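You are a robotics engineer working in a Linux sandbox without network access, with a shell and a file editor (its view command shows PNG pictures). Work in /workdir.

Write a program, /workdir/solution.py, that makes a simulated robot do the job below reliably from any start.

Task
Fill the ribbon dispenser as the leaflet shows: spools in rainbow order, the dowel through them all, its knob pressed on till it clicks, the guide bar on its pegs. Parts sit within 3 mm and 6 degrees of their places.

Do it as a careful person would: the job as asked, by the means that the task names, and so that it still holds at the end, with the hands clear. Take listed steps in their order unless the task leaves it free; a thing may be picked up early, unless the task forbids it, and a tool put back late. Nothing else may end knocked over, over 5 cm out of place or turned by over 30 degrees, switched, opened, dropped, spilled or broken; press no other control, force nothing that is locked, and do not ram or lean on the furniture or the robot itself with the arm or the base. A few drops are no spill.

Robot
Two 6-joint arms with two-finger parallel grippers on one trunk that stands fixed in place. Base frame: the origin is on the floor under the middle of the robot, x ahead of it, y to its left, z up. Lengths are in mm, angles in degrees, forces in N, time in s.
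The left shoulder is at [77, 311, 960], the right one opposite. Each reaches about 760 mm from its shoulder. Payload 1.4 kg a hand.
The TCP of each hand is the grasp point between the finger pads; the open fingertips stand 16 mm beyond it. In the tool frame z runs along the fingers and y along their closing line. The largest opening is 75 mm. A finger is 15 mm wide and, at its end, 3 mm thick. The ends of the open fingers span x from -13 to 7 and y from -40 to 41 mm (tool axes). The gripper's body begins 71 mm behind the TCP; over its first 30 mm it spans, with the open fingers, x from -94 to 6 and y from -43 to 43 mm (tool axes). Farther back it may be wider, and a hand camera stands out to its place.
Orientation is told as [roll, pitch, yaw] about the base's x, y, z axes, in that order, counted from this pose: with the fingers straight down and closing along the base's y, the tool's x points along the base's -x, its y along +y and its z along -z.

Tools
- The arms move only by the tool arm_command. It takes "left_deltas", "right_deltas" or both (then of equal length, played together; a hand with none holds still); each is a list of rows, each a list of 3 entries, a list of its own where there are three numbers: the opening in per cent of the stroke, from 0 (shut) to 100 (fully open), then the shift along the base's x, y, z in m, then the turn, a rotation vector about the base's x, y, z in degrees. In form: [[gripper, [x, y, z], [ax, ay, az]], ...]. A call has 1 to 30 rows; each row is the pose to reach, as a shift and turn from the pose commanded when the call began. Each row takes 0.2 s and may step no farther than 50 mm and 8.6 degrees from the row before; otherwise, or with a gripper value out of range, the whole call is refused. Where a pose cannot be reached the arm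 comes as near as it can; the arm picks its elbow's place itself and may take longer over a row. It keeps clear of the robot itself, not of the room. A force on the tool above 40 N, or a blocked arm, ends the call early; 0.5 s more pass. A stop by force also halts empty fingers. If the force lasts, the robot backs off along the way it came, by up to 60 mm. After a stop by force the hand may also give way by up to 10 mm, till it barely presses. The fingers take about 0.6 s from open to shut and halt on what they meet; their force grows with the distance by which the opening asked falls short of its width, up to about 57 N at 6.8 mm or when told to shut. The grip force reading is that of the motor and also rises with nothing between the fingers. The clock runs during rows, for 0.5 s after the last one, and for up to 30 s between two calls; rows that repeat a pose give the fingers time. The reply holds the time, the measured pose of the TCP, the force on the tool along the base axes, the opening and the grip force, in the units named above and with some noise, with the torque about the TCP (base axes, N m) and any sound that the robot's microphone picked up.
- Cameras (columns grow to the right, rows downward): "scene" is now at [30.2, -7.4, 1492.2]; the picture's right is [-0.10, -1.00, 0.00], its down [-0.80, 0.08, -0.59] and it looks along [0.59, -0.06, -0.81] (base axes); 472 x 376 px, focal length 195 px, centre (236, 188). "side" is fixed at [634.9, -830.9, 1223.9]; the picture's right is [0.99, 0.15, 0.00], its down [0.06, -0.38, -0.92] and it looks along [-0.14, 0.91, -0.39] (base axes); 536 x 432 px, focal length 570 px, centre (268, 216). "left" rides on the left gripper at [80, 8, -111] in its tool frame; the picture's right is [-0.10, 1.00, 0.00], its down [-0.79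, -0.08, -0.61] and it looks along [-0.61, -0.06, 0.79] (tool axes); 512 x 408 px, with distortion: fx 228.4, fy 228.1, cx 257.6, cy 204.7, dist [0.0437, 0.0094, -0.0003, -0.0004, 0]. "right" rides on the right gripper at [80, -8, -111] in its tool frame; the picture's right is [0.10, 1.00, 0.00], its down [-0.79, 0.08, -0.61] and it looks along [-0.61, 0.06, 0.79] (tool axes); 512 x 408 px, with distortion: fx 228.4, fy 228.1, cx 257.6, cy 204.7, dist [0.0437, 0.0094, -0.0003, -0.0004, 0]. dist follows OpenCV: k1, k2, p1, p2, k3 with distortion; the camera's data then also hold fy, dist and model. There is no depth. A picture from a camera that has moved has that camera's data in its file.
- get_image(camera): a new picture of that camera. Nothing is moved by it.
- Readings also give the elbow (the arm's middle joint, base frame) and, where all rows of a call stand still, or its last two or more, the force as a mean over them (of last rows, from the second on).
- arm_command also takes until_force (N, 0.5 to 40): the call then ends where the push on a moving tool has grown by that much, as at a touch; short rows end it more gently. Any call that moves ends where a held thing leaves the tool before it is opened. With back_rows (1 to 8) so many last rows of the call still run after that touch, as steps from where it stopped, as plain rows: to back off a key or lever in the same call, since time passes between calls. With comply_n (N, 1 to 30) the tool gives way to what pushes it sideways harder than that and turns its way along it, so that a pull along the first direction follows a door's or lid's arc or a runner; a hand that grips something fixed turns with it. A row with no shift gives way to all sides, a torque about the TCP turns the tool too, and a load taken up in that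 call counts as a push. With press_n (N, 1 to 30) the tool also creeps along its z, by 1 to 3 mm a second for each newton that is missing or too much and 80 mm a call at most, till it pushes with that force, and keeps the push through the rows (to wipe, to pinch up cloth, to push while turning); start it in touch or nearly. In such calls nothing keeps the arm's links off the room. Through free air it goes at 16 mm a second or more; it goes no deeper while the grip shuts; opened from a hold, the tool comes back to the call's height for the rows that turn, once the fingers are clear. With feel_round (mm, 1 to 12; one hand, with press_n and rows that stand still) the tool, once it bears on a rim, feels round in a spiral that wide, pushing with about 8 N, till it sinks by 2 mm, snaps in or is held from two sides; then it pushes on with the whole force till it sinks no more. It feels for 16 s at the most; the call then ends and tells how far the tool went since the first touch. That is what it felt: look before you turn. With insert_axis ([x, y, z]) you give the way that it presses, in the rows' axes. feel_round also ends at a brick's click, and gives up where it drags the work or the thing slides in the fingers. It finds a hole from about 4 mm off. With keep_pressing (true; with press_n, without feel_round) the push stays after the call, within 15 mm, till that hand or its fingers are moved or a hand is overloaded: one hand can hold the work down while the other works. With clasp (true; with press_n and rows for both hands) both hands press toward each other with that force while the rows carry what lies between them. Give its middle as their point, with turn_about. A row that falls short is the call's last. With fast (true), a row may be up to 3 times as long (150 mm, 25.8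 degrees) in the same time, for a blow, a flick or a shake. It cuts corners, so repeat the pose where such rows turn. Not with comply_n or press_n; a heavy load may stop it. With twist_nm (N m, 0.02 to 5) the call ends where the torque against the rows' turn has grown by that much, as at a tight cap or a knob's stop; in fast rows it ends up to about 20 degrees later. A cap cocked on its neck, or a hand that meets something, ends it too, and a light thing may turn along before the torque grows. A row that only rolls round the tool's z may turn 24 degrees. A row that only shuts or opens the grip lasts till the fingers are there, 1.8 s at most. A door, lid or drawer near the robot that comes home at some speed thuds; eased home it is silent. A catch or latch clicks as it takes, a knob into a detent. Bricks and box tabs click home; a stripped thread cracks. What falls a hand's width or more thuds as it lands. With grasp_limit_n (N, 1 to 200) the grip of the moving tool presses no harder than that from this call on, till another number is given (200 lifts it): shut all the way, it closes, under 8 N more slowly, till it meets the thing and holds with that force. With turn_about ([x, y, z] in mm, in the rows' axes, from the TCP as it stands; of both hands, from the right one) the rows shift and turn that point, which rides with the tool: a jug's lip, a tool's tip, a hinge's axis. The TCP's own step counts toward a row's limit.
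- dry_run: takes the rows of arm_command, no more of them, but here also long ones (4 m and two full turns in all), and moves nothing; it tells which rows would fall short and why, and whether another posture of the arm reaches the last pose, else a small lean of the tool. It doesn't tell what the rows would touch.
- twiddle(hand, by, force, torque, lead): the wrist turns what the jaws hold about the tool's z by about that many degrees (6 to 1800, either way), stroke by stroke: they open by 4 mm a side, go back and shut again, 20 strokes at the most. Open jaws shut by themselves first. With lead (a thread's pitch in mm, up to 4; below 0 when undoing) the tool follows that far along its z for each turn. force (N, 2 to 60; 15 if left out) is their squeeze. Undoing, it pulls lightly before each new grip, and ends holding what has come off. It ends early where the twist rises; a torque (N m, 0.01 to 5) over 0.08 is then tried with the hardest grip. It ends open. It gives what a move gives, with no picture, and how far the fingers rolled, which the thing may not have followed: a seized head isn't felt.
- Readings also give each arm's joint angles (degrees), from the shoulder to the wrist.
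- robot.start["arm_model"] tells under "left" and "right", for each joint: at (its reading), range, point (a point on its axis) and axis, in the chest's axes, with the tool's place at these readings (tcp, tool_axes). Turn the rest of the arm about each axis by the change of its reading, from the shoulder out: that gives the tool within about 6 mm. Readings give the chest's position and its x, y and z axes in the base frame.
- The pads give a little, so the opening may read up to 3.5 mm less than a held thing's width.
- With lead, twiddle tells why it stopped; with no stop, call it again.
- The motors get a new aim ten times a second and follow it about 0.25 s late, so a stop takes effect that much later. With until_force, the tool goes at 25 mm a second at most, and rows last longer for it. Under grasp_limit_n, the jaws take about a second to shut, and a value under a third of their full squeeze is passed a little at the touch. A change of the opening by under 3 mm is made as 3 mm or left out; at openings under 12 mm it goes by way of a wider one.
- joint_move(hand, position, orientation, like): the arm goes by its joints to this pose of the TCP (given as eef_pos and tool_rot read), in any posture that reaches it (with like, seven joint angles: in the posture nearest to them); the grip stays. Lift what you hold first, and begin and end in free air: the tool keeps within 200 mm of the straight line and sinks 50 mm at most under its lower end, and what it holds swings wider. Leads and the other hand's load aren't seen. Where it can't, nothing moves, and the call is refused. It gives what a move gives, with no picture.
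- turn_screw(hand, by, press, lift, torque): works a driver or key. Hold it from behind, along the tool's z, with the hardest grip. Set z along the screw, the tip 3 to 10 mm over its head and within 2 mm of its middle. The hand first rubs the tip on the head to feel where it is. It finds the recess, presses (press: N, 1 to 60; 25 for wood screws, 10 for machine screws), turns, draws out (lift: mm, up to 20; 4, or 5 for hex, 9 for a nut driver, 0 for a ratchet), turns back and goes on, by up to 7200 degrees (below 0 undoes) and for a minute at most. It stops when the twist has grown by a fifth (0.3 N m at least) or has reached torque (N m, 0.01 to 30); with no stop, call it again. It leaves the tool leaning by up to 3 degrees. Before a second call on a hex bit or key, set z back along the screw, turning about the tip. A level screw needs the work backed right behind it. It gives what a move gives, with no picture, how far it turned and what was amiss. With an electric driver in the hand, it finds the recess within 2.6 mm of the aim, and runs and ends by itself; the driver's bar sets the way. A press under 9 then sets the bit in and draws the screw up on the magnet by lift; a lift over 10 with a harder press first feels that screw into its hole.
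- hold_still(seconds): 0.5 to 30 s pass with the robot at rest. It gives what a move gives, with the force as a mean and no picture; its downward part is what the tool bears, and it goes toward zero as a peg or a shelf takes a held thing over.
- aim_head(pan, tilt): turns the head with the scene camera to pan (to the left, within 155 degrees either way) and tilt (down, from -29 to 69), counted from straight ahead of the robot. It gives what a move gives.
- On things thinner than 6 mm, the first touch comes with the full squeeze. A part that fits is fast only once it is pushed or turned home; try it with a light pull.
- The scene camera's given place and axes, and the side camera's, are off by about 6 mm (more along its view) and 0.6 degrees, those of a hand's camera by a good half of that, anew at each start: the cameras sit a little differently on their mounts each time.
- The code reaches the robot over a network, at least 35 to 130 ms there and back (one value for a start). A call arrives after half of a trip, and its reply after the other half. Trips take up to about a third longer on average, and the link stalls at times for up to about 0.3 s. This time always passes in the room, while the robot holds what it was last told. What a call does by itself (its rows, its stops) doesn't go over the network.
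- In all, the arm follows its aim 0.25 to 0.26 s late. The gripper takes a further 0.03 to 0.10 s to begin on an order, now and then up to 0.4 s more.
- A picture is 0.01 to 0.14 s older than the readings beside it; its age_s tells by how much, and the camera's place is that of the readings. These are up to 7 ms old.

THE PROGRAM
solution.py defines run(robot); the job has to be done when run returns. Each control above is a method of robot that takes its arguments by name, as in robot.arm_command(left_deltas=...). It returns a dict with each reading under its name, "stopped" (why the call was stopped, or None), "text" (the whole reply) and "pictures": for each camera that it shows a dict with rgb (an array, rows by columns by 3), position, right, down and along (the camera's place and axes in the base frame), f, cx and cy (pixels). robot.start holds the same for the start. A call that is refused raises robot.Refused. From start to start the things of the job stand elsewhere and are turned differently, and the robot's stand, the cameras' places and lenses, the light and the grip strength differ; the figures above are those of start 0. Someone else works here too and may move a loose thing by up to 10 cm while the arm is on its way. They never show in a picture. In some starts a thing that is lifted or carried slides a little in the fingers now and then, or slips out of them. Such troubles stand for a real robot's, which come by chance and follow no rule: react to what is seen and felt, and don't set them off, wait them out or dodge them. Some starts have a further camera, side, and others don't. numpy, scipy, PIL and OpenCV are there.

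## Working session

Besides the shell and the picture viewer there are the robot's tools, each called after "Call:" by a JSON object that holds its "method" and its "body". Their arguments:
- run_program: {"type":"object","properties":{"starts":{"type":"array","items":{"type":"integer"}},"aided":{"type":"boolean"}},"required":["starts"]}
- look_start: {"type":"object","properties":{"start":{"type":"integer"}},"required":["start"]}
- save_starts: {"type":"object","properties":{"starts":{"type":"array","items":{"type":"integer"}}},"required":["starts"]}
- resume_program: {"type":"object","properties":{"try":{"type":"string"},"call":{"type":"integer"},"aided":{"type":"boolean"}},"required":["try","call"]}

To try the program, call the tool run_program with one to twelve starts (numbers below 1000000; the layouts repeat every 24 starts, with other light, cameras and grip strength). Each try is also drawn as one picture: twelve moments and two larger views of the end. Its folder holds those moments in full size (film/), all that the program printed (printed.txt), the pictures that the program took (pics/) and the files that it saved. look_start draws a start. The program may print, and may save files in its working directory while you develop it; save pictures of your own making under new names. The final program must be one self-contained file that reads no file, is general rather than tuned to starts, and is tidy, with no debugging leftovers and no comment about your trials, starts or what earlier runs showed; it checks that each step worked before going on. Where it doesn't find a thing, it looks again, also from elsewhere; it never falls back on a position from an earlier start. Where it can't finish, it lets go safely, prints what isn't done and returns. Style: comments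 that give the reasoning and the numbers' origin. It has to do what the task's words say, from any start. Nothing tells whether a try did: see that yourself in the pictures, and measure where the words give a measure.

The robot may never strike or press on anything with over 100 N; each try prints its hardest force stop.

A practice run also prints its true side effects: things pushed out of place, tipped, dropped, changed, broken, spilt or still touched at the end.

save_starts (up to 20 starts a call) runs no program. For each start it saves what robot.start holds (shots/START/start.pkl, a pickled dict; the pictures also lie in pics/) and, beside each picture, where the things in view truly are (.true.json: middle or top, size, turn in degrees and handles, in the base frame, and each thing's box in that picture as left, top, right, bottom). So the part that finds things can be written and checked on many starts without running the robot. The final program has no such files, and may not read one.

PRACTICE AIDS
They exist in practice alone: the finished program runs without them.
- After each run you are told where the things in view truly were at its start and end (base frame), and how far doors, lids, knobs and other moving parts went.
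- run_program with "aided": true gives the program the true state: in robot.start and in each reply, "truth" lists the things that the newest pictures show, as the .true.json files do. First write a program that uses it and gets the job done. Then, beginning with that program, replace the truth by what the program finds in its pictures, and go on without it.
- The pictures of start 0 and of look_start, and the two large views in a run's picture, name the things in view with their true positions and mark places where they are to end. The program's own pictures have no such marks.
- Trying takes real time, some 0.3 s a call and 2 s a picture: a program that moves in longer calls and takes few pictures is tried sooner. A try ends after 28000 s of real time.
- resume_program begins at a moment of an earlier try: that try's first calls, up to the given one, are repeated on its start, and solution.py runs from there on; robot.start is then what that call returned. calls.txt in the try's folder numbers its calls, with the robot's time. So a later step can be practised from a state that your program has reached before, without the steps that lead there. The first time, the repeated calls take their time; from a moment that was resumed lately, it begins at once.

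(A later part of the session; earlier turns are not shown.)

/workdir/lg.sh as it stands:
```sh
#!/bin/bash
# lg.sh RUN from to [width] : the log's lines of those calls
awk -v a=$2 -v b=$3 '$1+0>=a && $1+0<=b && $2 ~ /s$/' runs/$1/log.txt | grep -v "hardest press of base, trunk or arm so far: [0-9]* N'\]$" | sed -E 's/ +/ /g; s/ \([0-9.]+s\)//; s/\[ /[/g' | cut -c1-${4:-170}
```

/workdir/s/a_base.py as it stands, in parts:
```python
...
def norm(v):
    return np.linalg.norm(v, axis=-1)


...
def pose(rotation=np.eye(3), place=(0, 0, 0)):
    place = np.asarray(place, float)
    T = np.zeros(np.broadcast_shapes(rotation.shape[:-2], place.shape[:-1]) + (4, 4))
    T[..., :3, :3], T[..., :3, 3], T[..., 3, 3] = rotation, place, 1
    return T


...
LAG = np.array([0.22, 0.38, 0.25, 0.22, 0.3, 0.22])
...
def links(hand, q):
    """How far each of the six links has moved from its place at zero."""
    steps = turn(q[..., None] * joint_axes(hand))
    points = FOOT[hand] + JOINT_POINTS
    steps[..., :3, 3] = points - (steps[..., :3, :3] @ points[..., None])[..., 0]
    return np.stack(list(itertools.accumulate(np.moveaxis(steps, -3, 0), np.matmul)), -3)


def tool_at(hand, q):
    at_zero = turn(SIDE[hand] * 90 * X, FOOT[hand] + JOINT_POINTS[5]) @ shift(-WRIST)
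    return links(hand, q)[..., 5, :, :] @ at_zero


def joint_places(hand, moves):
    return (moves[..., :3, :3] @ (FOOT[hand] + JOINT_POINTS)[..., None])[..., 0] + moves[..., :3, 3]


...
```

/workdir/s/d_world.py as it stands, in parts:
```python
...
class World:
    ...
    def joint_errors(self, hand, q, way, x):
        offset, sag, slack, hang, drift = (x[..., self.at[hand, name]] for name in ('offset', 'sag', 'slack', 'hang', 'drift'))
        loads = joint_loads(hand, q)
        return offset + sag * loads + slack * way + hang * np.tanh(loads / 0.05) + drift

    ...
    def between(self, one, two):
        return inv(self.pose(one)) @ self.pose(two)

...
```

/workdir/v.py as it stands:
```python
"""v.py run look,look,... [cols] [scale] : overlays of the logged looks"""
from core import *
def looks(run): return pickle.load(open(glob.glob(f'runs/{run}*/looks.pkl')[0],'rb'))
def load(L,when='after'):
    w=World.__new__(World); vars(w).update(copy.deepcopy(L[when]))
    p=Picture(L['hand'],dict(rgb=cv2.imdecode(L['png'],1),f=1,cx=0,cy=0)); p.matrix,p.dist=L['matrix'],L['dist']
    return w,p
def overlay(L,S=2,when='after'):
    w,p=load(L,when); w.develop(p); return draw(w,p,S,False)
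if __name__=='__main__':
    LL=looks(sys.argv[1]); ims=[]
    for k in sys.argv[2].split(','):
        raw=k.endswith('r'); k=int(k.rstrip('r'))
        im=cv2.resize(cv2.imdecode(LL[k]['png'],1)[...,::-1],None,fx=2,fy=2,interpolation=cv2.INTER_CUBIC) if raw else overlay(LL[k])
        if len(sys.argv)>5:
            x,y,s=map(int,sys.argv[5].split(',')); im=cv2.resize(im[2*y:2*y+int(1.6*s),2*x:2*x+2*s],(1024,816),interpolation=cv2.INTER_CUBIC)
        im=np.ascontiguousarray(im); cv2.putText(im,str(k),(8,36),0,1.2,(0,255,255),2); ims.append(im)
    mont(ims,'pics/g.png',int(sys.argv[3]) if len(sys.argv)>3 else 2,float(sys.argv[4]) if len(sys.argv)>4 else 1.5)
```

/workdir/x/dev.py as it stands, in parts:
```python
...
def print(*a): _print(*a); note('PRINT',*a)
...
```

```bash
cd /workdir; grep -h "TRIAL\|true out\|PRINT\|REPLY" runs/017_start18/log.txt | sed -E 's/ +/ /g; s/\[ /[/g; s/^[0-9]+ [0-9]+s //' | grep -v "back \|hardest" | cut -c1-150
```

```text
TRIAL hook 15 0 0
touch true out 10.5 knob [-9.3 0.2 7.8] dowel [1.1 -0.1 -0.2] | read out 9.3 face [-9.4 -1.2 5.6] axis [0.2 -14.2]
dragged true out 7.7 knob [-6.6 0.9 1.8] dowel [1.1 -0.1 -0.2] | read out 7.0 face [-7. -0.9 -1.2] axis [0. -14.1]
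upright true out 5.5 knob [-5.7 0.4 -0.2] dowel [-0.2 -0.5 -0.2] | read out 5.7 face [-6.5 -1.4 0.2] axis [0.3 0.9]
pressed true out 3.8 knob [-2.6 -0.2 -1.2] dowel [1.1 -0.1 -0.2] | read out 6.5 face [-4.3 -2.1 -0.7] axis [0.5 0.8]
looked true out 3.8 knob [-2.6 -0.2 -1.2] dowel [1.1 -0.1 -0.2] | read out 5.5 face [-4.1 -1.5 -0.8] axis [0.3 0.8]
TRIAL hook 15 1.5 0
touch true out 11.3 knob [-9.3 0.2 6.8] dowel [2. -0.6 -0.2] | read out 7.7 face [-9.1 -0.5 5.3] axis [0.1 -14.2]
dragged true out 9.6 knob [-7.6 -0.8 1.8] dowel [2. -0.6 -0.2] | read out 6.4 face [-7.5 -1.1 -0.6] axis [-0.1 -14. ]
upright true out 6.0 knob [-4.9 -0.1 -0.2] dowel [1.1 -0.1 -0.2] | read out 3.7 face [-5.8 -1. 0.1] axis [-0.1 1. ]
pressed true out 3.3 knob [-2.1 0.6 -1.2] dowel [1.1 -0.1 -0.2] | read out 4.9 face [-3.8 -1. -0.7] axis [0.4 0.8]
looked true out 3.3 knob [-2.1 0.6 -1.2] dowel [1.1 -0.1 -0.2] | read out 3.6 face [-2.5 0.1 -0.6] axis [0.2 0.9]
TRIAL hook 15 -1.5 0
touch true out 10.6 knob [-8.1 -1.7 7.8] dowel [2.5 0.3 -1.2] | read out 7.8 face [-9.1 -2.6 5.3] axis [0.1 -14.3]
dragged true out 11.5 knob [-9. -1.2 2.8] dowel [2.5 0.3 -1.2] | read out 7.9 face [-9. -1.6 -0.5] axis [-0. -14.3]
upright true out 7.4 knob [-5.4 -1. 0.8] dowel [2. -0.6 -0.2] | read out 4.8 face [-6.4 -2. 0.2] axis [0.5 0.9]
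pressed true out 3.8 knob [-2.9 0.7 -0.2] dowel [0.8 -1.1 -1.2] | read out 4.9 face [-4. -3.6 -0.6] axis [0.5 0.8]
looked true out 3.8 knob [-2.9 0.7 -0.2] dowel [0.8 -1.1 -1.2] | read out 3.8 face [-2.3 -0.4 -0.6] axis [-0.2 0.9]
TRIAL hook 15 3 0
touch true out 9.9 knob [-8.6 3. 7.8] dowel [1.3 -0.2 -1.2] | read out 7.4 face [-7.7 1.1 5. ] axis [-0.2 -14.2]
dragged true out 9.6 knob [-8.3 1.6 1.8] dowel [1.3 -0.2 -1.2] | read out 6.7 face [-7.3 -0.2 -0.9] axis [0. -14.1]
upright true out 8.2 knob [-6.9 1.9 -0.2] dowel [1.3 -0.2 -1.2] | read out 5.2 face [-6.4 0.3 -0.6] axis [-0.1 0.6]
pressed true out 5.1 knob [-4. -0.6 -1.2] dowel [1.1 -0.1 -1.2] | read out 5.8 face [-4.3 0.3 -0.7] axis [0.2 0.6]
looked true out 5.1 knob [-4. -0.6 -1.2] dowel [1.1 -0.1 -1.2] | read out 5.2 face [-3.7 0.5 -0.7] axis [0.3 0.6]
TRIAL hook 15 -3 0
touch true out 10.7 knob [-8.7 -4.8 7.8] dowel [2. -0.6 -1.2] | read out 7.4 face [-8.4 -4.2 5.7] axis [-0. -14.]
dragged true out 11.2 knob [-9.2 -5.7 3.8] dowel [2. -0.6 -1.2] | read out 7.7 face [-8.7 -4.6 0.5] axis [0. -14.2]
upright true out 11.7 knob [-9.2 -5.7 -1.2] dowel [2.5 0.3 -1.2] | read out 7.8 face [-8.7 -4.6 -1.8] axis [-0.2 0.3]
pressed true out 11.7 knob [-7.9 -5.3 -0.2] dowel [3.9 0.6 -1.2] | read out 10.0 face [-6.8 -4.2 -0.5] axis [0.5 0.3]
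looked true out 11.7 knob [-7.9 -5.3 -0.2] dowel [3.9 0.6 -1.2] | read out 11.4 face [-7.5 -4.4 -0.6] axis [0.6 0.1]
TRIAL hook 15 0 2
touch true out 10.6 knob [-7.2 -2.2 9.8] dowel [3.4 -0.2 -0.2] | read out 7.4 face [-7.1 -1.3 7.5] axis [-0.1 -14. ]
dragged true out 11.5 knob [-8.1 -1.7 2.8] dowel [3.4 -0.2 -1.2] | read out 8.0 face [-7.6 -1.2 -0.4] axis [0.1 -14.3]
upright true out 9.2 knob [-7.2 -2.2 0.8] dowel [2. -0.6 -0.2] | read out 7.2 face [-7.3 -0.8 0.7] axis [0.1 0.7]
pressed true out 4.3 knob [-2.1 0.2 -0.2] dowel [2.2 -0.7 -0.2] | read out 5.8 face [-3.9 -2.2 -0.1] axis [0.2 0.6]
looked true out 4.3 knob [-2.1 0.2 -0.2] dowel [2.2 -0.7 -0.2] | read out 4.4 face [-2.7 -0.7 -0. ] axis [-0. 0.6]
TRIAL hook 15 0 -2
touch true out 11.1 knob [-8.4 -0.6 5.8] dowel [2.7 0.1 -0.2] | read out 6.3 face [-8.1 -1.9 3.2] axis [-0. -14.1]
dragged true out 11.1 knob [-8.4 -0.6 1.8] dowel [2.7 0.1 -1.2] | read out 6.2 face [-8. -1. -1.2] axis [-0. -14.1]
upright true out 8.4 knob [-5.7 0. -1.2] dowel [2.7 0.1 -1.2] | read out 4.1 face [-5.8 -0.9 -1.3] axis [0.6 1. ]
pressed true out 2.6 knob [0.1 0. -1.2] dowel [2.7 0.1 -1.2] | read out 2.3 face [-2.3 -1.7 -1. ] axis [0.4 1. ]
looked true out 2.6 knob [0.1 0. -1.2] dowel [2.7 0.1 -1.2] | read out 1.3 face [0. 0.1 -0.9] axis [0.2 1.1]
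TRIAL zig 15 3 0
touch true out 11.0 knob [-6.9 1.9 7.8] dowel [4.1 0.5 -1.2] | read out 6.6 face [-7.1 1.2 4.9] axis [0. -14.]
dragged true out 10.1 knob [-6. 1.4 1.8] dowel [4.1 0.5 -1.2] | read out 5.7 face [-6.1 0.1 -0.9] axis [-0.3 -13.7]
upright true out 10.1 knob [-6. 1.4 -0.2] dowel [4.1 0.5 -0.2] | read out 5.7 face [-6.2 1.2 0.1] axis [0. 0.7]
pressed true out 6.5 knob [-3.8 1.2 -0.2] dowel [2.7 0.1 -1.2] | read out 5.4 face [-4. 0.8 -0.6] axis [0.3 0.8]
looked true out 6.5 knob [-3.8 1.2 -0.2] dowel [2.7 0.1 -1.2] | read out 5.1 face [-3.2 0.5 -0.4] axis [0.5 0.9]
TRIAL zig 15 -3 0
touch true out 11.5 knob [-6.9 -3.9 8.8] dowel [4.6 1.3 -0.2] | read out 6.8 face [-6.8 -5.3 6.1] axis [0.1 -13.8]
dragged true out 11.8 knob [-7.8 -3.4 0.8] dowel [4.1 0.5 -1.2] | read out 7.7 face [-7.6 -4.9 -1.4] axis [0.1 -14.1]
upright true out 11.8 knob [-7.8 -3.4 -1.2] dowel [4.1 0.5 -1.2] | read out 7.3 face [-7. -4.2 -1.3] axis [0.2 0.2]
pressed true out 11.8 knob [-6.4 -3. 0.8] dowel [5.4 0.8 -1.2] | read out 9.6 face [-5.5 -4.2 0.2] axis [0.3 0.5]
looked true out 11.8 knob [-6.4 -3. 0.8] dowel [5.4 0.8 -1.2] | read out 10.4 face [-5.8 -4.3 0.4] axis [0.4 0.4]
TRIAL wob 8 0 0
wobbled true out 13.9 knob [-9. -1.5 1.8] dowel [4.9 -0. -1.2] | read out 9.3 face [-7.9 -2. 1.5] axis [0. -2.8]
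pressed true out 11.6 knob [-6.7 -1.7 -1.2] dowel [4.9 -0. -1.2] | read out 9.6 face [-5.4 -1.4 -1.5] axis [0.4 0.2]
looked true out 11.6 knob [-6.7 -1.7 -1.2] dowel [4.9 -0. -1.2] | read out 10.4 face [-5.7 -1.7 -1.6] axis [0.5 0.2]
TRIAL wob 8 2 0
wobbled true out 14.2 knob [-9.3 -0.1 1.8] dowel [4.9 -0. -0.2] | read out 9.9 face [-7.8 -0.6 1.6] axis [0.2 -2.8]
pressed true out 7.0 knob [-2.9 0.7 -1.2] dowel [4.1 0.5 -1.2] | read out 7.3 face [-4.6 -0.9 -0.4] axis [0.2 0.7]
looked true out 7.0 knob [-2.9 0.7 -1.2] dowel [4.1 0.5 -1.2] | read out 6.1 face [-3.4 0.3 -0.1] axis [0.2 0.8]
TRIAL wob 8 -2 0
wobbled true out 13.2 knob [-6.9 -3.9 3.8] dowel [6.3 0.3 -0.2] | read out 9.0 face [-7.5 -5.2 3.3] axis [-0.1 -2.7]
pressed true out 12.2 knob [-5.9 -2.2 -0.2] dowel [6.3 0.3 -1.2] | read out 10.2 face [-5.6 -3.4 0.1] axis [0.4 0.4]
looked true out 12.2 knob [-5.9 -2.2 -0.2] dowel [6.3 0.3 -1.2] | read out 10.1 face [-5.3 -3.3 0. ] axis [0.4 0.4]
TRIAL wob 8 0 2
wobbled true out 14.7 knob [-8.4 -0.6 4.8] dowel [6.3 0.3 -0.2] | read out 9.9 face [-8.1 -2.2 4.1] axis [0.1 -2.9]
pressed true out 12.0 knob [-5.7 0. 1.8] dowel [6.3 0.3 -1.2] | read out 10.4 face [-5.5 -1.2 1.7] axis [0.4 0.4]
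looked true out 12.0 knob [-5.7 0. 1.8] dowel [6.3 0.3 -1.2] | read out 10.0 face [-5.2 -1. 1.7] axis [0.4 0.4]
```

```bash
cd /workdir; export OMP_NUM_THREADS=1; ./lg.sh 016_start8 126 150 170 | grep -v "search \["| head -50; grep -n "look#" runs/016_start8/log.txt | awk '$1 ~ /:1(2[5-9]|3[0-9])$/ || $2+0>=0' | sed -n '1,0p'
```

```text
126 275s look#40 r ('purple',) cra 0.93/146, red 0.79/28, ora 0.88/34, yel 0.77/31, gre 0.83/36, blu 0.72/39, pur 1.00/27, bar 0.90/52, dow 0.85/41
126 275s inspect green
126 275s viewpoint l worth 1.13 moves 102 eye [-82.99 -173.71 233.79]
126 275s viewpoint r worth 1.76 moves 20 eye [63.16 -74.76 195.93]
128 279s look#41 r ('green',) cra 0.97/136, red 0.90/40, ora 0.84/32, yel 0.93/54, gre 0.80/79 !16, blu 0.80/118, pur 0.89/46, bar 0.80/142
128 279s CHECKPOINT spools
128 279s fetch dowel
128 279s park left
128 279s close_on right dowel 22
128 279s approach right dowel
130 286s look#42 r ('dowel',) dow 0.92/130
131 288s slide r err [0.3 2.6 -0.8] 0.1° F [-1.8 -0.1 0.4]
132 288s look#43 r ('dowel',) dow 0.90/111
134 291s PRINT dowel: the right hand was held up 36 mm short
134 291s fetch dowel
134 291s park left
134 291s close_on right dowel 22
134 291s approach right dowel
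136 294s look#44 r ('dowel',) MISS dowel m:dowel1
136 294s PRINT dowel: the dowel was not seen where it was expected
138 301s look#45 r ('dowel',) cra 0.83/54, bar 0.88/24, dow 0.94/128
138 301s fetch dowel
138 301s PRINT dowel: no grasp for the dowel
138 301s inspect dowel
138 301s viewpoint l worth 0.68 moves 163 eye [-221.74 -160.5 200.7 ]
138 301s viewpoint r worth 1.53 moves 40 eye [63.18 -161.92 176.98]
140 306s look#46 r ('dowel',) dow 0.94/158
140 306s fetch dowel
140 306s PRINT dowel: no grasp for the dowel
140 306s inspect dowel
140 306s viewpoint l worth 0.53 moves 184 eye [-263.11 -84.03 259.17]
140 306s viewpoint r worth 1.73 moves 0 eye [61.17 -160.82 177.4 ]
141 306s look#47 r ('dowel',) dow 0.95/154
141 306s fetch dowel
141 306s PRINT dowel: no grasp for the dowel
141 306s inspect dowel
141 306s viewpoint l worth 0.49 moves 160 eye [-290.91 -182.25 302.9 ]
141 306s viewpoint r worth 1.74 moves 6 eye [59.93 -148.93 165.79]
143 309s look#48 r ('dowel',) dow 0.95/154
143 309s fetch dowel
143 309s PRINT dowel: no grasp for the dowel
143 309s inspect dowel
143 309s viewpoint l worth 0.63 moves 157 eye [-265.18 -128.6 265.71]
143 309s viewpoint r worth 1.77 moves 0 eye [59.08 -149.42 164.41]
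144 309s look#49 r ('dowel',) dow 0.95/157
144 309s fetch dowel
144 309s PRINT dowel: no grasp for the dowel
144 309s inspect dowel
144 309s viewpoint l worth 0.59 moves 150 eye [-292.58 -165.29 248.06]
144 309s viewpoint r worth 1.77 moves 0 eye [58.91 -149.04 164.06]
1:  0     0s look#0 l  cra 0.79/87, red 0.65/65, blu 0.64/44, bar 0.96/54, kno 1.00/14 (9.5s)
```

```bash
cd /workdir; export OMP_NUM_THREADS=1; python3 v.py 016_start8 42,43,44,46 4 0.9; cat > /tmp/q.py <<'E'
from v import *
log=pickle.load(open('runs/016_start8/log.pkl','rb'))
for n,f,kw,r in log:
    if 130<=n<=135:
        print(n,f,{k:np.round(v,1).tolist() for k,v in r.items() if k in('right_eef_pos','right_tool_rot','right_wrist_force','right_joint angles','right_opening')}, r.get('heard'),r.get('stopped'))
        if 'right_deltas' in kw: print('    rows',len(kw['right_deltas']),np.round(np.array(kw['right_deltas'][-1][1])*1000,1),np.round(kw['right_deltas'][-1][2],1))
        print('    ',[(t['name'],t['centre'],t['yaw'],t['tilt']) for t in r.get('truth',[]) if 'dowel' in t['name']])
L=looks('016_start8')[43]; w,p=load(L); print(w.between('dowel','right').round(2), w.pose('dowel').round(2))
E
python3 - < /tmp/q.py
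```

```text
130 get_image {} None None
     [('spool dowel', [745.0, -130.0, 759.0], -44.0, 90), ('dowel rest', [746.0, -132.0, 751.0], -71.0, 0)]
131 arm_command {'right_eef_pos': [758.1, -225.6, 790.2], 'right_tool_rot': [-47.2, 1.7, 109.9], 'right_wrist_force': [-1.8, -0.1, 0.4], 'right_opening': 27.8, 'right_joint angles': [7.8, 76.3, 0.0, 43.6, 13.4, 82.3, -99.6]} None None
    rows 5 [ 16.2  11.9 -21.5] [-0.1  0.5 -0.2]
     [('spool dowel', [745.0, -130.0, 759.0], -44.0, 90), ('dowel rest', [746.0, -132.0, 751.0], -71.0, 0)]
132 get_image {} None None
     [('spool dowel', [745.0, -130.0, 759.0], -44.0, 90), ('dowel rest', [746.0, -132.0, 751.0], -71.0, 0)]
133 arm_command {'right_eef_pos': [784.8, -220.1, 809.4], 'right_tool_rot': [-51.3, 2.7, 109.7], 'right_wrist_force': [-3.2, -1.3, 2.9], 'right_opening': 27.8, 'right_joint angles': [8.0, 85.6, 0.0, 23.2, 20.3, 82.6, -99.5]} None None
    rows 4 [ 14.5   4.5 -15.5] [-0.  -0.  -0.1]
     [('spool dowel', [749.0, -128.0, 763.0], 2.0, 86), ('dowel rest', [745.0, -132.0, 751.0], -72.0, 0)]
134 arm_command {'right_eef_pos': [782.7, -222.8, 797.7], 'right_tool_rot': [-49.8, 2.4, 109.5], 'right_wrist_force': [1.3, -0.2, -0.1], 'right_opening': 27.8, 'right_joint angles': [7.8, 89.2, 0.0, 17.4, 24.0, 82.6, -99.4]} None None
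    rows 3 [13.8  0.9 37.6] [ 0.6 -4.5  0.2]
     [('spool dowel', [774.0, -120.0, 753.0], -158.0, 94), ('dowel rest', [747.0, -132.0, 751.0], -70.0, 0)]
135 arm_command {'right_eef_pos': [735.6, -237.6, 797.9], 'right_tool_rot': [-45.5, 1.5, 109.6], 'right_wrist_force': [3.3, 0.0, -0.9], 'right_opening': 27.8, 'right_joint angles': [7.0, 68.2, 0.0, 56.9, 9.9, 82.1, -99.9]} None None
    rows 4 [-44.9 -17.9   4.7] [-0.5  3.7 -0. ]
     [('spool dowel', [796.0, -111.0, 748.0], 28.0, 92), ('dowel rest', [747.0, -132.0, 751.0], -70.0, 0)]
[[  1.    -0.    -0.     3.15]
 [  0.    -0.71   0.71 -19.17]
 [ -0.    -0.71  -0.71  20.13]
 [  0.     0.     0.     1.  ]] [[   0.31    0.95    0.    771.15]
 [  -0.95    0.31   -0.   -228.39]
 [  -0.      0.      1.    758.84]
 [   0.      0.      0.      1.  ]]
```

View /workdir/pics/g.png

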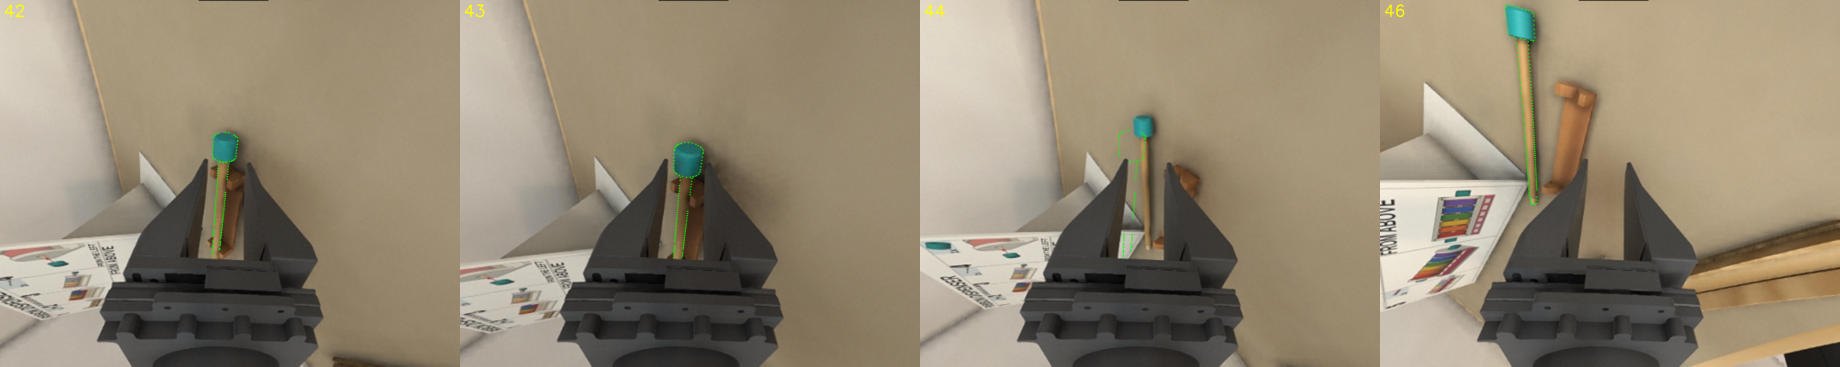

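```bash
cd /workdir; export OMP_NUM_THREADS=1; cat > /tmp/q.py <<'E'
from v import *
for m in pickle.load(open('runs/016_start8/moves.pkl','rb')):
    if 129<=m['n']<=135:
        print(m['n'],m['hand'],'q',m['q'].round(1),'way',np.round(m['way'],1)); print(m['path'][-5:].round(1))
        print('   cmd pos',tool_at('right',m['cmd'])[:3,3].round(1), 'elbow etc',joint_places('right',links('right',m['q']))[2:5].round(0).tolist(),joint_places('right',links('right',m['cmd']))[2:5].round(0).tolist())
log=pickle.load(open('runs/016_start8/log.pkl','rb'))
print(log[132][3]['text'])
L=looks('016_start8')[43]; w,p=load(L); print(w.joint_errors('right',w.q['right'],0,w.x).round(2))
E
python3 - < /tmp/q.py
```

```text
129 right q [   6.8   66.8   58.4    8.2   81.8 -100. ] way [-0.6  1.  -1.  -1.  -1.  -1. ]
[[  12.7   59.4   62.2   13.7   84.7  -96.2]
 [   9.    60.7   62.1   11.3   82.8  -98.6]
 [   6.7   63.9   60.2    9.1   81.5 -100.2]
 [   6.8   67.4   57.5    8.3   81.6 -100.3]
 [   6.8   67.4   57.5    8.3   81.6 -100.3]]
   cmd pos [ 740.2 -237.4  808.8] elbow etc [[321.0, -269.0, 1064.0], [554.0, -241.0, 972.0], [607.0, -235.0, 921.0]] [[322.0, -269.0, 1062.0], [555.0, -241.0, 971.0], [609.0, -235.0, 920.0]]
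131 right q [  7.8  76.2  43.7  13.3  82.3 -99.5] way [ 1.  1. -1.  1.  1.  1.]
[[   7.1   68.5   56.2    9.    81.7 -100.1]
 [   7.4   71.4   51.9   10.4   82.2  -99.7]
 [   7.7   74.5   47.    12.1   82.4  -99.5]
 [   7.9   76.2   44.2   13.2   82.5  -99.4]
 [   7.9   76.2   44.2   13.2   82.5  -99.4]]
   cmd pos [ 756.5 -225.5  787.3] elbow etc [[334.0, -263.0, 1023.0], [574.0, -230.0, 953.0], [627.0, -223.0, 902.0]] [[334.0, -262.0, 1023.0], [573.0, -229.0, 951.0], [626.0, -222.0, 900.0]]
133 right q [  8.   85.5  23.4  20.1  82.5 -99.5] way [ 1.  1. -1.  1.  1.  1.]
[[  8.   78.6  40.2  14.8  82.6 -99.3]
 [  8.1  83.6  31.7  18.3  82.7 -99.2]
 [  8.1  87.1  25.4  21.1  82.8 -99.2]
 [  8.1  87.1  25.4  21.1  82.8 -99.2]]
   cmd pos [ 771.  -221.   771.8] elbow etc [[340.0, -261.0, 981.0], [589.0, -226.0, 958.0], [646.0, -218.0, 911.0]] [[341.0, -260.0, 973.0], [588.0, -225.0, 935.0], [641.0, -217.0, 884.0]]
134 right q [  7.8  89.9  16.   24.7  82.6 -99.4] way [0. 0. 0. 0. 0. 0.]
[[  8.1  86.7  24.9  20.8  82.7 -99.3]
 [  8.   85.9  23.9  20.3  82.6 -99.4]
 [  8.   85.5  23.4  20.1  82.5 -99.5]]
   cmd pos [ 784.8 -220.1  809.4] elbow etc [[341.0, -261.0, 961.0], [591.0, -227.0, 951.0], [647.0, -220.0, 903.0]] [[340.0, -261.0, 981.0], [589.0, -226.0, 958.0], [646.0, -218.0, 911.0]]
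135 right q [   7.    68.2   57.     9.8   82.1 -100. ] way [-1. -1.  1. -1. -1. -1.]
[[   7.3   80.2   33.3   17.9   82.1  -99.9]
 [   6.9   70.2   51.4   10.8   81.8 -100.1]
 [   6.8   66.5   58.1    8.2   81.7 -100.2]
 [   6.8   66.5   58.1    8.2   81.7 -100.2]]
   cmd pos [ 739.9 -238.   814.1] elbow etc [[323.0, -268.0, 1058.0], [556.0, -239.0, 966.0], [608.0, -233.0, 913.0]] [[320.0, -269.0, 1065.0], [554.0, -241.0, 975.0], [608.0, -235.0, 925.0]]
clock: 289.4
left_eef_pos: [228.1, 337.7, 1020.9]
left_tool_rot: [0.4, -0.1, 0.3]
left_wrist_force: [-0.3, 0.1, -0.3]
left_torque: [0.01, 0.0, 0.02]
left_opening: 59.8
left_gripper_force: 0.0
left_joint angles: [-9.9, -11.8, 0.0, 105.8, 85.8, 90.3, -9.6]
left_elbow: [26.9, 293.8, 1218.0]
right_eef_pos: [784.8, -220.1, 809.4]
right_tool_rot: [-51.3, 2.7, 109.7]
right_wrist_force: [-3.2, -1.3, 2.9]
right_torque: [0.01, 0.0, 0.04]
right_opening: 27.8
right_gripper_force: 0.0
right_joint angles: [8.0, 85.6, 0.0, 23.2, 20.3, 82.6, -99.5]
right_elbow: [339.9, -260.8, 979.9]
right joints allow a turn about the tool's z of: [0.0, -10.0]
chest position: [-0.3, 0.2, 960.0]
chest axes: [[1.0, 0.0, 0.0001], [0.0, 1.0, 0.0], [-0.0001, 0.0, 1.0]]
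head pan, tilt: [-1.9, 57.8]
[-0.75  0.85 -0.18  2.49 -0.37  1.87]
```

```bash
cd /workdir; export OMP_NUM_THREADS=1; cat > /tmp/q.py <<'E'
from v import *
for f in sorted(glob.glob('runs/*/moves.pkl')):
    M=pickle.load(open(f,'rb'))
    for m in M:
        if m['cmd'][2]<36 and 'path' in m and np.abs(m['way']).sum()>0:
            d=(tool_at(m['hand'],m['q'])-tool_at(m['hand'],m['cmd']))[:3,3]
            P=m['path']; v=np.abs(np.diff(P,axis=0))[:,2] if len(P)>1 else [0]
            print(f[5:-10],m['n'],m['hand'][0],'cmd',m['cmd'][1:4].round(0),'dq',(m['q']-m['cmd'])[1:4].round(1),'d',d.round(0),'elbow steps',np.round(v[-4:],1),m['load'] or '')
E
python3 - < /tmp/q.py | cut -c1-150 | head -50
```

```text
013_start0 113 r cmd [69. 28. 65.] dq [-2.4  4.6 -2.2] d [-3. -2. -0.] elbow steps [4.5 3.7 1.2 0. ] purple
013_start0 126 r cmd [79. 32. 37.] dq [-1.1  1.7 -1.1] d [0. 1. 3.] elbow steps [6.  3.8 0. ] 
013_start0 128 r cmd [75. 29. 44.] dq [-0.5  2.8 -1.6] d [-3.  0. -9.] elbow steps [1.2 1.7 1.  0. ] dowel
013_start0 218 r cmd [70. 30. 48.] dq [-1.2  2.2 -1.2] d [ 0. -2.  1.] elbow steps [3.2 3.2 1.6 0. ] 
013_start1 23 r cmd [45. 36. 75.] dq [-0.8  2.1 -0.8] d [-2. -0. -4.] elbow steps [ 9.3 10.1  5.4  0. ] 
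013_start1 119 l cmd [75. 34. 40.] dq [ 0.2 -0.8  0.5] d [2. 1. 2.] elbow steps [4.2 2.5 0. ] 
013_start1 121 l cmd [74. 25. 49.] dq [-0.   0.1 -0.2] d [-0. -0. -0.] elbow steps [2.1 2.9 1.9 0. ] purple
013_start3 29 r cmd [73. 33. 42.] dq [-0.7  1.  -0.7] d [ 2. -2.  2.] elbow steps [5.1 5.1 2.5 0. ] red
013_start3 117 r cmd [66. 35. 53.] dq [-0.1  0.3  0.1] d [-2.  1. -1.] elbow steps [3.2 2.8 1.1 0. ] purple
013_start3 171 r cmd [78. 35. 52.] dq [-0.6  0.6  0.1] d [-0. -1.  2.] elbow steps [2.1 1.2 0. ] 
013_start3 181 r cmd [80. 33. 53.] dq [-1.3  2.3 -1.6] d [0. 1. 2.] elbow steps [2.  2.1 2.4 0. ] dowel
013_start3 191 r cmd [79. 35. 51.] dq [-0.6  0.8 -0.3] d [-0.  1.  0.] elbow steps [1.8 2.  2.2 0. ] dowel
013_start3 197 r cmd [79. 34. 51.] dq [-0.7  1.1 -0.5] d [ 1. -2.  2.] elbow steps [0.7 0.7 0.4 0. ] dowel
014_start18 10 l cmd [67. 34. 63.] dq [ 0.2 -0.6  0.1] d [ 2. -1.  1.] elbow steps [2.1 2.1 1.1 0. ] 
014_start18 12 l cmd [71. 33. 60.] dq [-0.1 -0.2  0.5] d [-1.  1.  2.] elbow steps [0.1 0.3 0.2 0. ] 
014_start18 14 l cmd [75. 30. 59.] dq [-0.3 -0.   0.1] d [1. 0. 3.] elbow steps [1.2 0.8 0. ] 
014_start18 68 l cmd [66. 35. 69.] dq [-0.   0.6 -0.5] d [-1. -2. -3.] elbow steps [1.8 2.2 1.3 0. ] green
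014_start18 141 l cmd [67. 35. 62.] dq [-0.8  2.4 -1.1] d [-3. -0. -4.] elbow steps [8.3 8.2 4.  0. ] 
014_start18 143 l cmd [71. 36. 57.] dq [-0.3 -0.2  0.1] d [ 1. -1.  4.] elbow steps [0.9 0.4 0. ] 
014_start18 182 r cmd [80. 34.  4.] dq [-0.5  0.6 -0.4] d [0. 0. 3.] elbow steps [4.9 4.9 0. ] 
014_start18 212 l cmd [70. 34. 75.] dq [-0.7  0.8 -0.6] d [1. 1. 2.] elbow steps [1.7 2.  1.2 0. ] 
014_start18 218 l cmd [79. 32. 81.] dq [-0.6  1.2 -1.7] d [ 4. -2. -2.] elbow steps [4.5 5.5 3.4 0. ] 
014_start18 250 r cmd [73. 33.  6.] dq [ 0.6 -2.1  1.7] d [-2.  1.  3.] elbow steps [2.5 1.2 0. ] 
014_start18 450 r cmd [78. 31.  2.] dq [ 0.  -0.8  0.6] d [ 2. -0.  4.] elbow steps [4.  3.9 1.9 0. ] 
014_start18 502 r cmd [101.  20. -20.] dq [-2.1 -1.1  1.9] d [ 5.  5. 28.] elbow steps [ 6.8 10.4 10.3  0. ] 
014_start18 545 r cmd [ 82.  30. -21.] dq [-1.4  2.3 -0.8] d [ 5. -3.  1.] elbow steps [2.5 2.5 1.2 0. ] 
014_start18 547 r cmd [81. 28. -9.] dq [-0.6  1.5 -0.8] d [ 0. -1. -3.] elbow steps [1.7 0.9 0. ] 
014_start2 1 r cmd [58. 27. 55.] dq [-0.7 -0.3  1.6] d [-3. -5.  5.] elbow steps [4.8 4.8 2.4 0. ] 
014_start2 10 l cmd [68. 33. 72.] dq [-1.5  2.3 -1.3] d [-0.  0.  3.] elbow steps [8.2 8.  3.9 0. ] 
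014_start2 16 l cmd [71. 28. 74.] dq [-1.1  3.5 -1.9] d [-3.  0. -6.] elbow steps [2.2 2.9 1.8 0. ] red
014_start8 125 l cmd [69. 28. 27.] dq [ 0.1 -0.8  1.2] d [0. 2. 1.] elbow steps [5.6 5.5 2.7 0. ] 
014_start8 185 l cmd [51. 33. 78.] dq [ 0.5  0.4 -0.4] d [-1. -2. -6.] elbow steps [0.7 0.7 0.3 0. ] 
014_start8 198 l cmd [56. 29. 56.] dq [-1.5  2.2 -0.4] d [-2.  4.  2.] elbow steps [3.8 3.8 1.9 0. ] 
016_start18 30 l cmd [70. 34. 60.] dq [ 0.4 -0.3  0. ] d [ 0. -0. -2.] elbow steps [1.3 1.5 0.8 0. ] 
016_start18 32 l cmd [74. 31. 58.] dq [ 0.7 -1.4  0.6] d [1. 0. 0.] elbow steps [1.  0.6 0. ] 
016_start18 38 l cmd [73. 24. 68.] dq [-1.4  3.5 -1.8] d [-2. -1. -3.] elbow steps [1.4 2.1 1.4 0. ] red
016_start18 102 l cmd [68. 33. 71.] dq [-0.5  0.5 -0.2] d [-0. -1.  2.] elbow steps [2.1 2.5 1.5 0. ] green
016_start18 156 l cmd [82. 34. 16.] dq [-1.7  1.7 -0.5] d [ 0. -4.  9.] elbow steps [7.  4.4 0. ] 
016_start18 160 l cmd [76. 33. 21.] dq [ 0.6 -0.2  0.2] d [-1. -1. -6.] elbow steps [0.6 0.7 0.5 0. ] dowel
016_start18 188 r cmd [ 72.  28. -17.] dq [-0.5  1.2 -0.2] d [-1.  0. -3.] elbow steps [6.  3.1 0. ] 
016_start18 241 l cmd [70. 33. 73.] dq [-0.4  1.3  0.2] d [-5.  0. -2.] elbow steps [5.1 2.3 1.1 0. ] bar
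016_start18 330 l cmd [73. 28. 73.] dq [-0.8 -0.6 -0.1] d [ 4. -0.  9.] elbow steps [7.6 7.6 7.6 0. ] bar
016_start18 331 l cmd [75. 24. 75.] dq [ 0.4 -1.5 -2.3] d [14.  1.  3.] elbow steps [0.] bar
016_start18 387 r cmd [77. 28. 10.] dq [-1.1  1.1  0.1] d [ 4. -3.  4.] elbow steps [2.8 2.8 1.4 0. ] 
016_start2 8 l cmd [70. 29. 75.] dq [-2.5  4.5 -2.8] d [-0.  2.  2.] elbow steps [2.9 2.9 1.4 0. ] 
016_start2 10 l cmd [70. 36. 68.] dq [-0.7 -0.   0.9] d [-2.  1.  6.] elbow steps [0.7 0.5 0.2 0. ] 
016_start2 14 l cmd [72. 26. 76.] dq [-1.5  2.8 -1.8] d [ 0. -1.  1.] elbow steps [2.5 3.3 2.1 0. ] red
016_start8 40 l cmd [65. 27. 62.] dq [ 2.1 -4.   2.6] d [-0.  2. -2.] elbow steps [10.2  4.9  2.9  0. ] orange
016_start8 42 l cmd [65. 34. 66.] dq [ 0.5 -0.1 -0.1] d [-0.  0. -4.] elbow steps [2.7 2.6 1.3 0. ] orange
016_start8 133 r cmd [87. 25. 21.] dq [-1.6 -1.9 -1. ] d [14.  1. 38.] elbow steps [8.5 6.3 0. ] 
```

```bash
cd /workdir; export OMP_NUM_THREADS=1; ./lg.sh 016_start18 36 44 170 | grep -v "search \[";echo; ./lg.sh 016_start18 82 102 150 | grep -v "search \[\|park\|approach\|close_on"; cat > /tmp/q.py <<'E'
from v import *
for m in pickle.load(open('runs/016_start18/moves.pkl','rb')):
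    if m['n'] in(40,41,87,93,192,193):
        print(m['n'],m['hand'],'q',m['q'].round(1),'cmd',m['cmd'].round(1),'d',(tool_at(m['hand'],m['q'])-tool_at(m['hand'],m['cmd']))[:3,3].round(0))
        if m['n'] in(40,41): print(m['path'][12:19].round(0))
E
python3 - < /tmp/q.py
```

```text
 36 117s shake l dq [-0.01 -0.24 0.01 -0.01 -0.1 0.08] [0.7 -0.4 2.2]
 37 119s set_grip l 0 -> 52.2
 38 121s seat_for red held [-3. -0. 6.6] axis [0.99 0. -0.17] seat [-70. 11. 37.]
 38 121s approach left cradle
 40 126s look#17 l ('cradle',) cra 0.87/196 !48, red 0.69/147, bar 0.76/74 m:green1
 40 126s seat_for red held [-4.9 -0. 6.3] axis [0.99 0.01 -0.17] seat [-70. 11. 41.]
 41 132s REPLY ['left hand out of reach, approached as far as the arm can: row 16 (row 16: joint 6 at its end (1 is at the shoulder); short by 2.0 mm and 5.0 degrees)']
 41 132s PRINT red: the left hand was stopped (row 16 (row 16: joint 6 at its end (1 is at the shoulder); short by 2.0 mm and 5.0 degrees))
 41 132s seat_for red held [-4.9 -0. 6.3] axis [0.99 0.01 -0.17] seat [-70. 11. 41.]
 41 132s approach left cradle
 42 134s slide l err [0.9 -0.5 -0.3] 0.2° F [0.6 -0.9 -1. ]

 82 214s slide l err [0.4 -0.8 -1. ] 0.4° F [0.7 0.3 -0.6]
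 83 215s slide l err [-0.4 -0.4 0.7] 0.2° F [0.3 0.5 1.3]
 83 215s let_go left 59.9
 84 217s set_grip l 59.9 -> 59.8
 86 218s look#30 l ('yellow',) cra 0.81/289, red 0.89/73, ora 0.80/82, yel 0.75/57, bar 0.81/117
 86 218s fetch green
 88 227s PRINT green: the left hand was held up 12 mm short
 88 227s fetch green
 90 231s look#31 l ('green',) gre 0.82/163, pur 0.82/146, dow 0.82/127
 91 233s slide l err [-2.3 0.8 -7.1] 0.9° F [2. 0.2 0.1]
 92 233s look#32 l ('green',) gre 0.72/175, pur 0.64/98, dow 0.75/124
 94 236s PRINT green: the left hand was held up 9 mm short
 94 236s fetch green
 96 240s look#33 l ('green',) gre 0.82/163, pur 0.85/136, dow 0.86/128
 97 242s slide l err [1.3 0.3 1.8] 0.1° F [-0.3 -0.5 0.6]
 98 242s look#34 l ('green',) gre 0.77/171, pur 0.73/120, dow 0.82/124
 99 244s slide l err [-0.5 0.7 -3. ] 0.4° F [-2.6 -0.1 0.5]
100 247s shake l dq [0.11 0. -0.46 0.28 -0.12 0.26] [0.8 -1.6 1.8]
101 248s set_grip l 0 -> 52.6
102 250s seat_for green held [-3. -0. 9.9] axis [1. 0. -0.] seat [14. 11. 37.]
41 left q [ -34.1   25.9  104.7   50.3   75.5 -117.6] cmd [ -36.5   29.6  102.1   57.4   76.9 -153.6] d [ 3.  0. 10.]
[[ -34.   26.  105.   49.   76. -111.]
 [ -34.   26.  105.   50.   75. -115.]
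 [ -34.   26.  104.   51.   75. -119.]
 [ -35.   27.  104.   51.   75. -124.]
 [ -35.   27.  104.   52.   75. -128.]
 [ -35.   27.  104.   53.   75. -132.]
 [ -36.   28.  104.   54.   76. -136.]]
87 left q [  6.7  67.4  36.2  70.   97.2 -40.6] cmd [  6.6  66.4  36.   69.4  97.4 -40.6] d [-6. -1. -9.]
93 left q [  5.7  68.3  41.1  61.2  97.1 -41.4] cmd [  5.5  69.3  42.   60.8  97.  -41.6] d [ 5. -2. 13.]
192 right q [ 1.4 -0.6 94.8 70.4 88.9 -5.9] cmd [ 0.9 -1.1 95.2 70.6 88.8 -6.3] d [ 3.  2. -0.]
193 right q [48.3 49.5 71.4 -6.  57.6 83.1] cmd [ 52.5  59.3  66.3 -14.6  56.   89.4] d [ 30. -42.  39.]
```

```bash
cd /workdir; export OMP_NUM_THREADS=1; cat > /tmp/q.py <<'E'
from v import *
R=[]
for f in sorted(glob.glob('runs/01[346]*/moves.pkl')):
    M=pickle.load(open(f,'rb')); last={}
    for m in M:
        h=m['hand']; prev=last.get(h); last[h]=m
        if 'path' not in m or prev is None or np.abs(m['way']).sum()==0 or len(m['path'])<3 or len(m['path'])>29: continue
        if np.abs(m['path'][-1]-m['path'][-2]).max()>1e-6: continue
        goal=m['cmd']-LAG*m['way']; T=tool_at(h,m['q']); d=(T-tool_at(h,goal))[:3,3]
        pl=joint_places(h,links(h,m['q'])); I=1.3*norm(pl[2]-pl[1])**2+1.15*norm(pl[3]-pl[1])**2+0.9*norm(T[:3,3]*.4+.6*pl[4]-pl[1])**2
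        P=np.vstack([prev['cmd'],m['path']])
        R.append((f[5:-10],m['n'],I/1e6,d,P,m['load'],T[2,3],m['q'],h))
pickle.dump(R,open('/tmp/R.pkl','wb'))
I=np.array([r[2] for r in R]); dz=np.array([r[3][2] for r in R]); free=np.array([r[5] is None for r in R])
for a,b in ((0,.35),(.35,.45),(.45,.55),(.55,.62),(.62,.68),(.68,.72),(.72,.76),(.76,1)):
    k=(I>a)&(I<=b)&free; print(a,b,k.sum(),'dz mean %.1f sd %.1f max %.1f'%(dz[k].mean(),dz[k].std(),np.abs(dz[k]).max()) if k.any() else '')
for r in sorted(R,key=lambda r:-r[2])[:28]:
    print(r[0],r[1],'I %.2f'%r[2],r[3].round(0),r[7][1:4].round(0),'sh',np.diff(r[4][:,1])[-6:].round(1),'el',np.diff(r[4][:,2])[-4:].round(1),r[5] or '')
E
python3 - < /tmp/q.py | sed -E 's/ +/ /g' | cut -c1-150
```

```text
0 0.35 221 dz mean 0.3 sd 6.9 max 101.5
0.35 0.45 136 dz mean -0.6 sd 1.3 max 5.3
0.45 0.55 129 dz mean -1.3 sd 7.4 max 83.7
0.55 0.62 149 dz mean -0.3 sd 3.8 max 37.1
0.62 0.68 81 dz mean -0.4 sd 2.3 max 12.9
0.68 0.72 25 dz mean -2.2 sd 6.4 max 32.3
0.72 0.76 22 dz mean 2.3 sd 7.5 max 34.1
0.76 1 2 dz mean 11.8 sd 12.3 max 24.1
014_start18 502 I 0.79 [ 6. 3. 24.] [ 99. 19. -18.] sh [1.1 3.6 5.3 5.1 0. ] el [ -6.8 -10.4 -10.3 0. ] 
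014_start18 545 I 0.76 [ 2. -2. -0.] [ 81. 32. -21.] sh [3.1 3.1 3.1 3.1 1.5 0. ] el [-2.5 -2.5 -1.2 0. ] 
014_start18 450 I 0.76 [-0. 1. 0.] [78. 31. 3.] sh [1.9 3.2 3.1 1.5 0. ] el [-4. -3.9 -1.9 0. ] 
014_start18 250 I 0.76 [0. 1. 1.] [74. 31. 7.] sh [1.8 2. 1. 0. ] el [-2.8 -2.5 -1.2 0. ] 
016_start8 133 I 0.76 [12. 3. 34.] [86. 23. 20.] sh [2.4 5. 3.5 0. ] el [-4.1 -8.5 -6.3 0. ] 
016_start18 188 I 0.76 [ 1. -1. -5.] [ 71. 29. -17.] sh [2.9 6.2 3.2 0. ] el [-2.5 -6. -3.1 0. ] 
014_start18 547 I 0.75 [ 2. -2. -4.] [ 80. 30. -10.] sh [-1.1 -0.1 -0.1 0. ] el [ 1.3 -1.7 -0.9 0. ] 
016_start18 387 I 0.75 [ 1. -1. 3.] [75. 29. 10.] sh [3.2 3.2 3.2 3.2 1.6 0. ] el [-2.8 -2.8 -1.4 0. ] 
014_start18 182 I 0.75 [ 1. -1. -1.] [80. 34. 4.] sh [3.3 5.2 4.4 0. ] el [-2.4 -4.9 -4.9 0. ] 
014_start18 458 I 0.75 [0. 1. 6.] [ 88. 39. -18.] sh [1.7 4.2 2.6 0. ] el [-3.2 -8.1 -5. 0. ] 
014_start18 554 I 0.75 [ 1. -1. -0.] [ 92. 42. -39.] sh [1.6 3.3 2. 0. ] el [-3.1 -7.4 -4.4 0. ] 
014_start18 364 I 0.74 [-0. 2. 5.] [ 86. 45. -21.] sh [1.5 3.8 2.2 0. ] el [-2.8 -7.4 -4.4 0. ] 
016_start18 190 I 0.74 [-0. -0. -0.] [ 56. 43. -11.] sh [-2.2 -2.2 -2.2 -2.2 -1.1 0. ] el [1.9 1.9 0.9 0. ] 
014_start18 492 I 0.74 [1. 0. 4.] [71. 43. -5.] sh [-0.1 -0.1 -0.1 3.1 3.7 0. ] el [-0.8 -2.6 -3.2 0. ] 
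014_start18 544 I 0.73 [-0. 0. 2.] [68. 42. -6.] sh [3.1 3.1 3.1 3.1 3.1 0. ] el [-2.5 -2.5 -2.5 0. ] 
016_start18 186 I 0.73 [-1. 1. -0.] [59. 40. -5.] sh [0.8 0.8 0.8 0.8 0.4 0. ] el [-2. -2.1 -1.1 0. ] 
014_start18 448 I 0.73 [ 2. -1. -1.] [ 68. 44. -10.] sh [0.8 1.1 0.5 0. ] el [-0.7 -0.6 -0.3 0. ] 
014_start18 446 I 0.73 [-2. 1. -3.] [66. 46. -8.] sh [2.8 1.4 0. ] el [-2.1 -1.1 0. ] 
014_start18 247 I 0.73 [-2. 1. -1.] [67. 40. 10.] sh [2.8 2.8 2.7 2.7 2.7 0. ] el [-2.3 -2.3 -2.2 0. ] 
014_start18 500 I 0.73 [ 1. -0. 2.] [ 85. 50. -33.] sh [0.9 2.4 2.7 1.5 0. ] el [-4.7 -5.3 -2.9 0. ] 
016_start18 156 I 0.72 [-1. -2. 5.] [80. 36. 15.] sh [1.7 4.4 2.7 0. ] el [-3. -7. -4.4 0. ] 
014_start18 259 I 0.72 [1. 0. 1.] [ 85. 50. -30.] sh [1.3 2.6 3. 1.7 0. ] el [-4.8 -5.8 -3.4 0. ] 
014_start8 125 I 0.72 [-1. -0. -1.] [69. 28. 29.] sh [5.1 5.1 5. 5. 2.5 0. ] el [-5.6 -5.5 -2.7 0. ] 
016_start18 160 I 0.72 [-0. -0. -1.] [77. 33. 21.] sh [-1.7 -1.2 -1.1 -0.9 -0.4 0. ] el [-0.6 -0.7 -0.5 0. ] dowel
013_start3 130 I 0.72 [-1. 1. 2.] [79. 41. 16.] sh [1.9 3.7 2.1 0. ] el [-3. -5.7 -3.3 0. ] 
014_start18 195 I 0.72 [-133. 454. -32.] [66. 45. 7.] sh [-2.6 -2.6 -2.6 -2.6 -2.6 0. ] el [2.2 2.2 2.1 0. ] 
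016_start8 131 I 0.71 [ 1. 2. -0.] [76. 44. 13.] sh [1.1 2.9 3.1 1.7 0. ] el [-4.3 -4.9 -2.8 0. ] 
014_start18 445 I 0.71 [-2. 1. -0.] [61. 49. -3.] sh [2.8 2.8 2.8 2.8 2.8 0. ] el [-2.2 -2.2 -2.1 0. ] 
```

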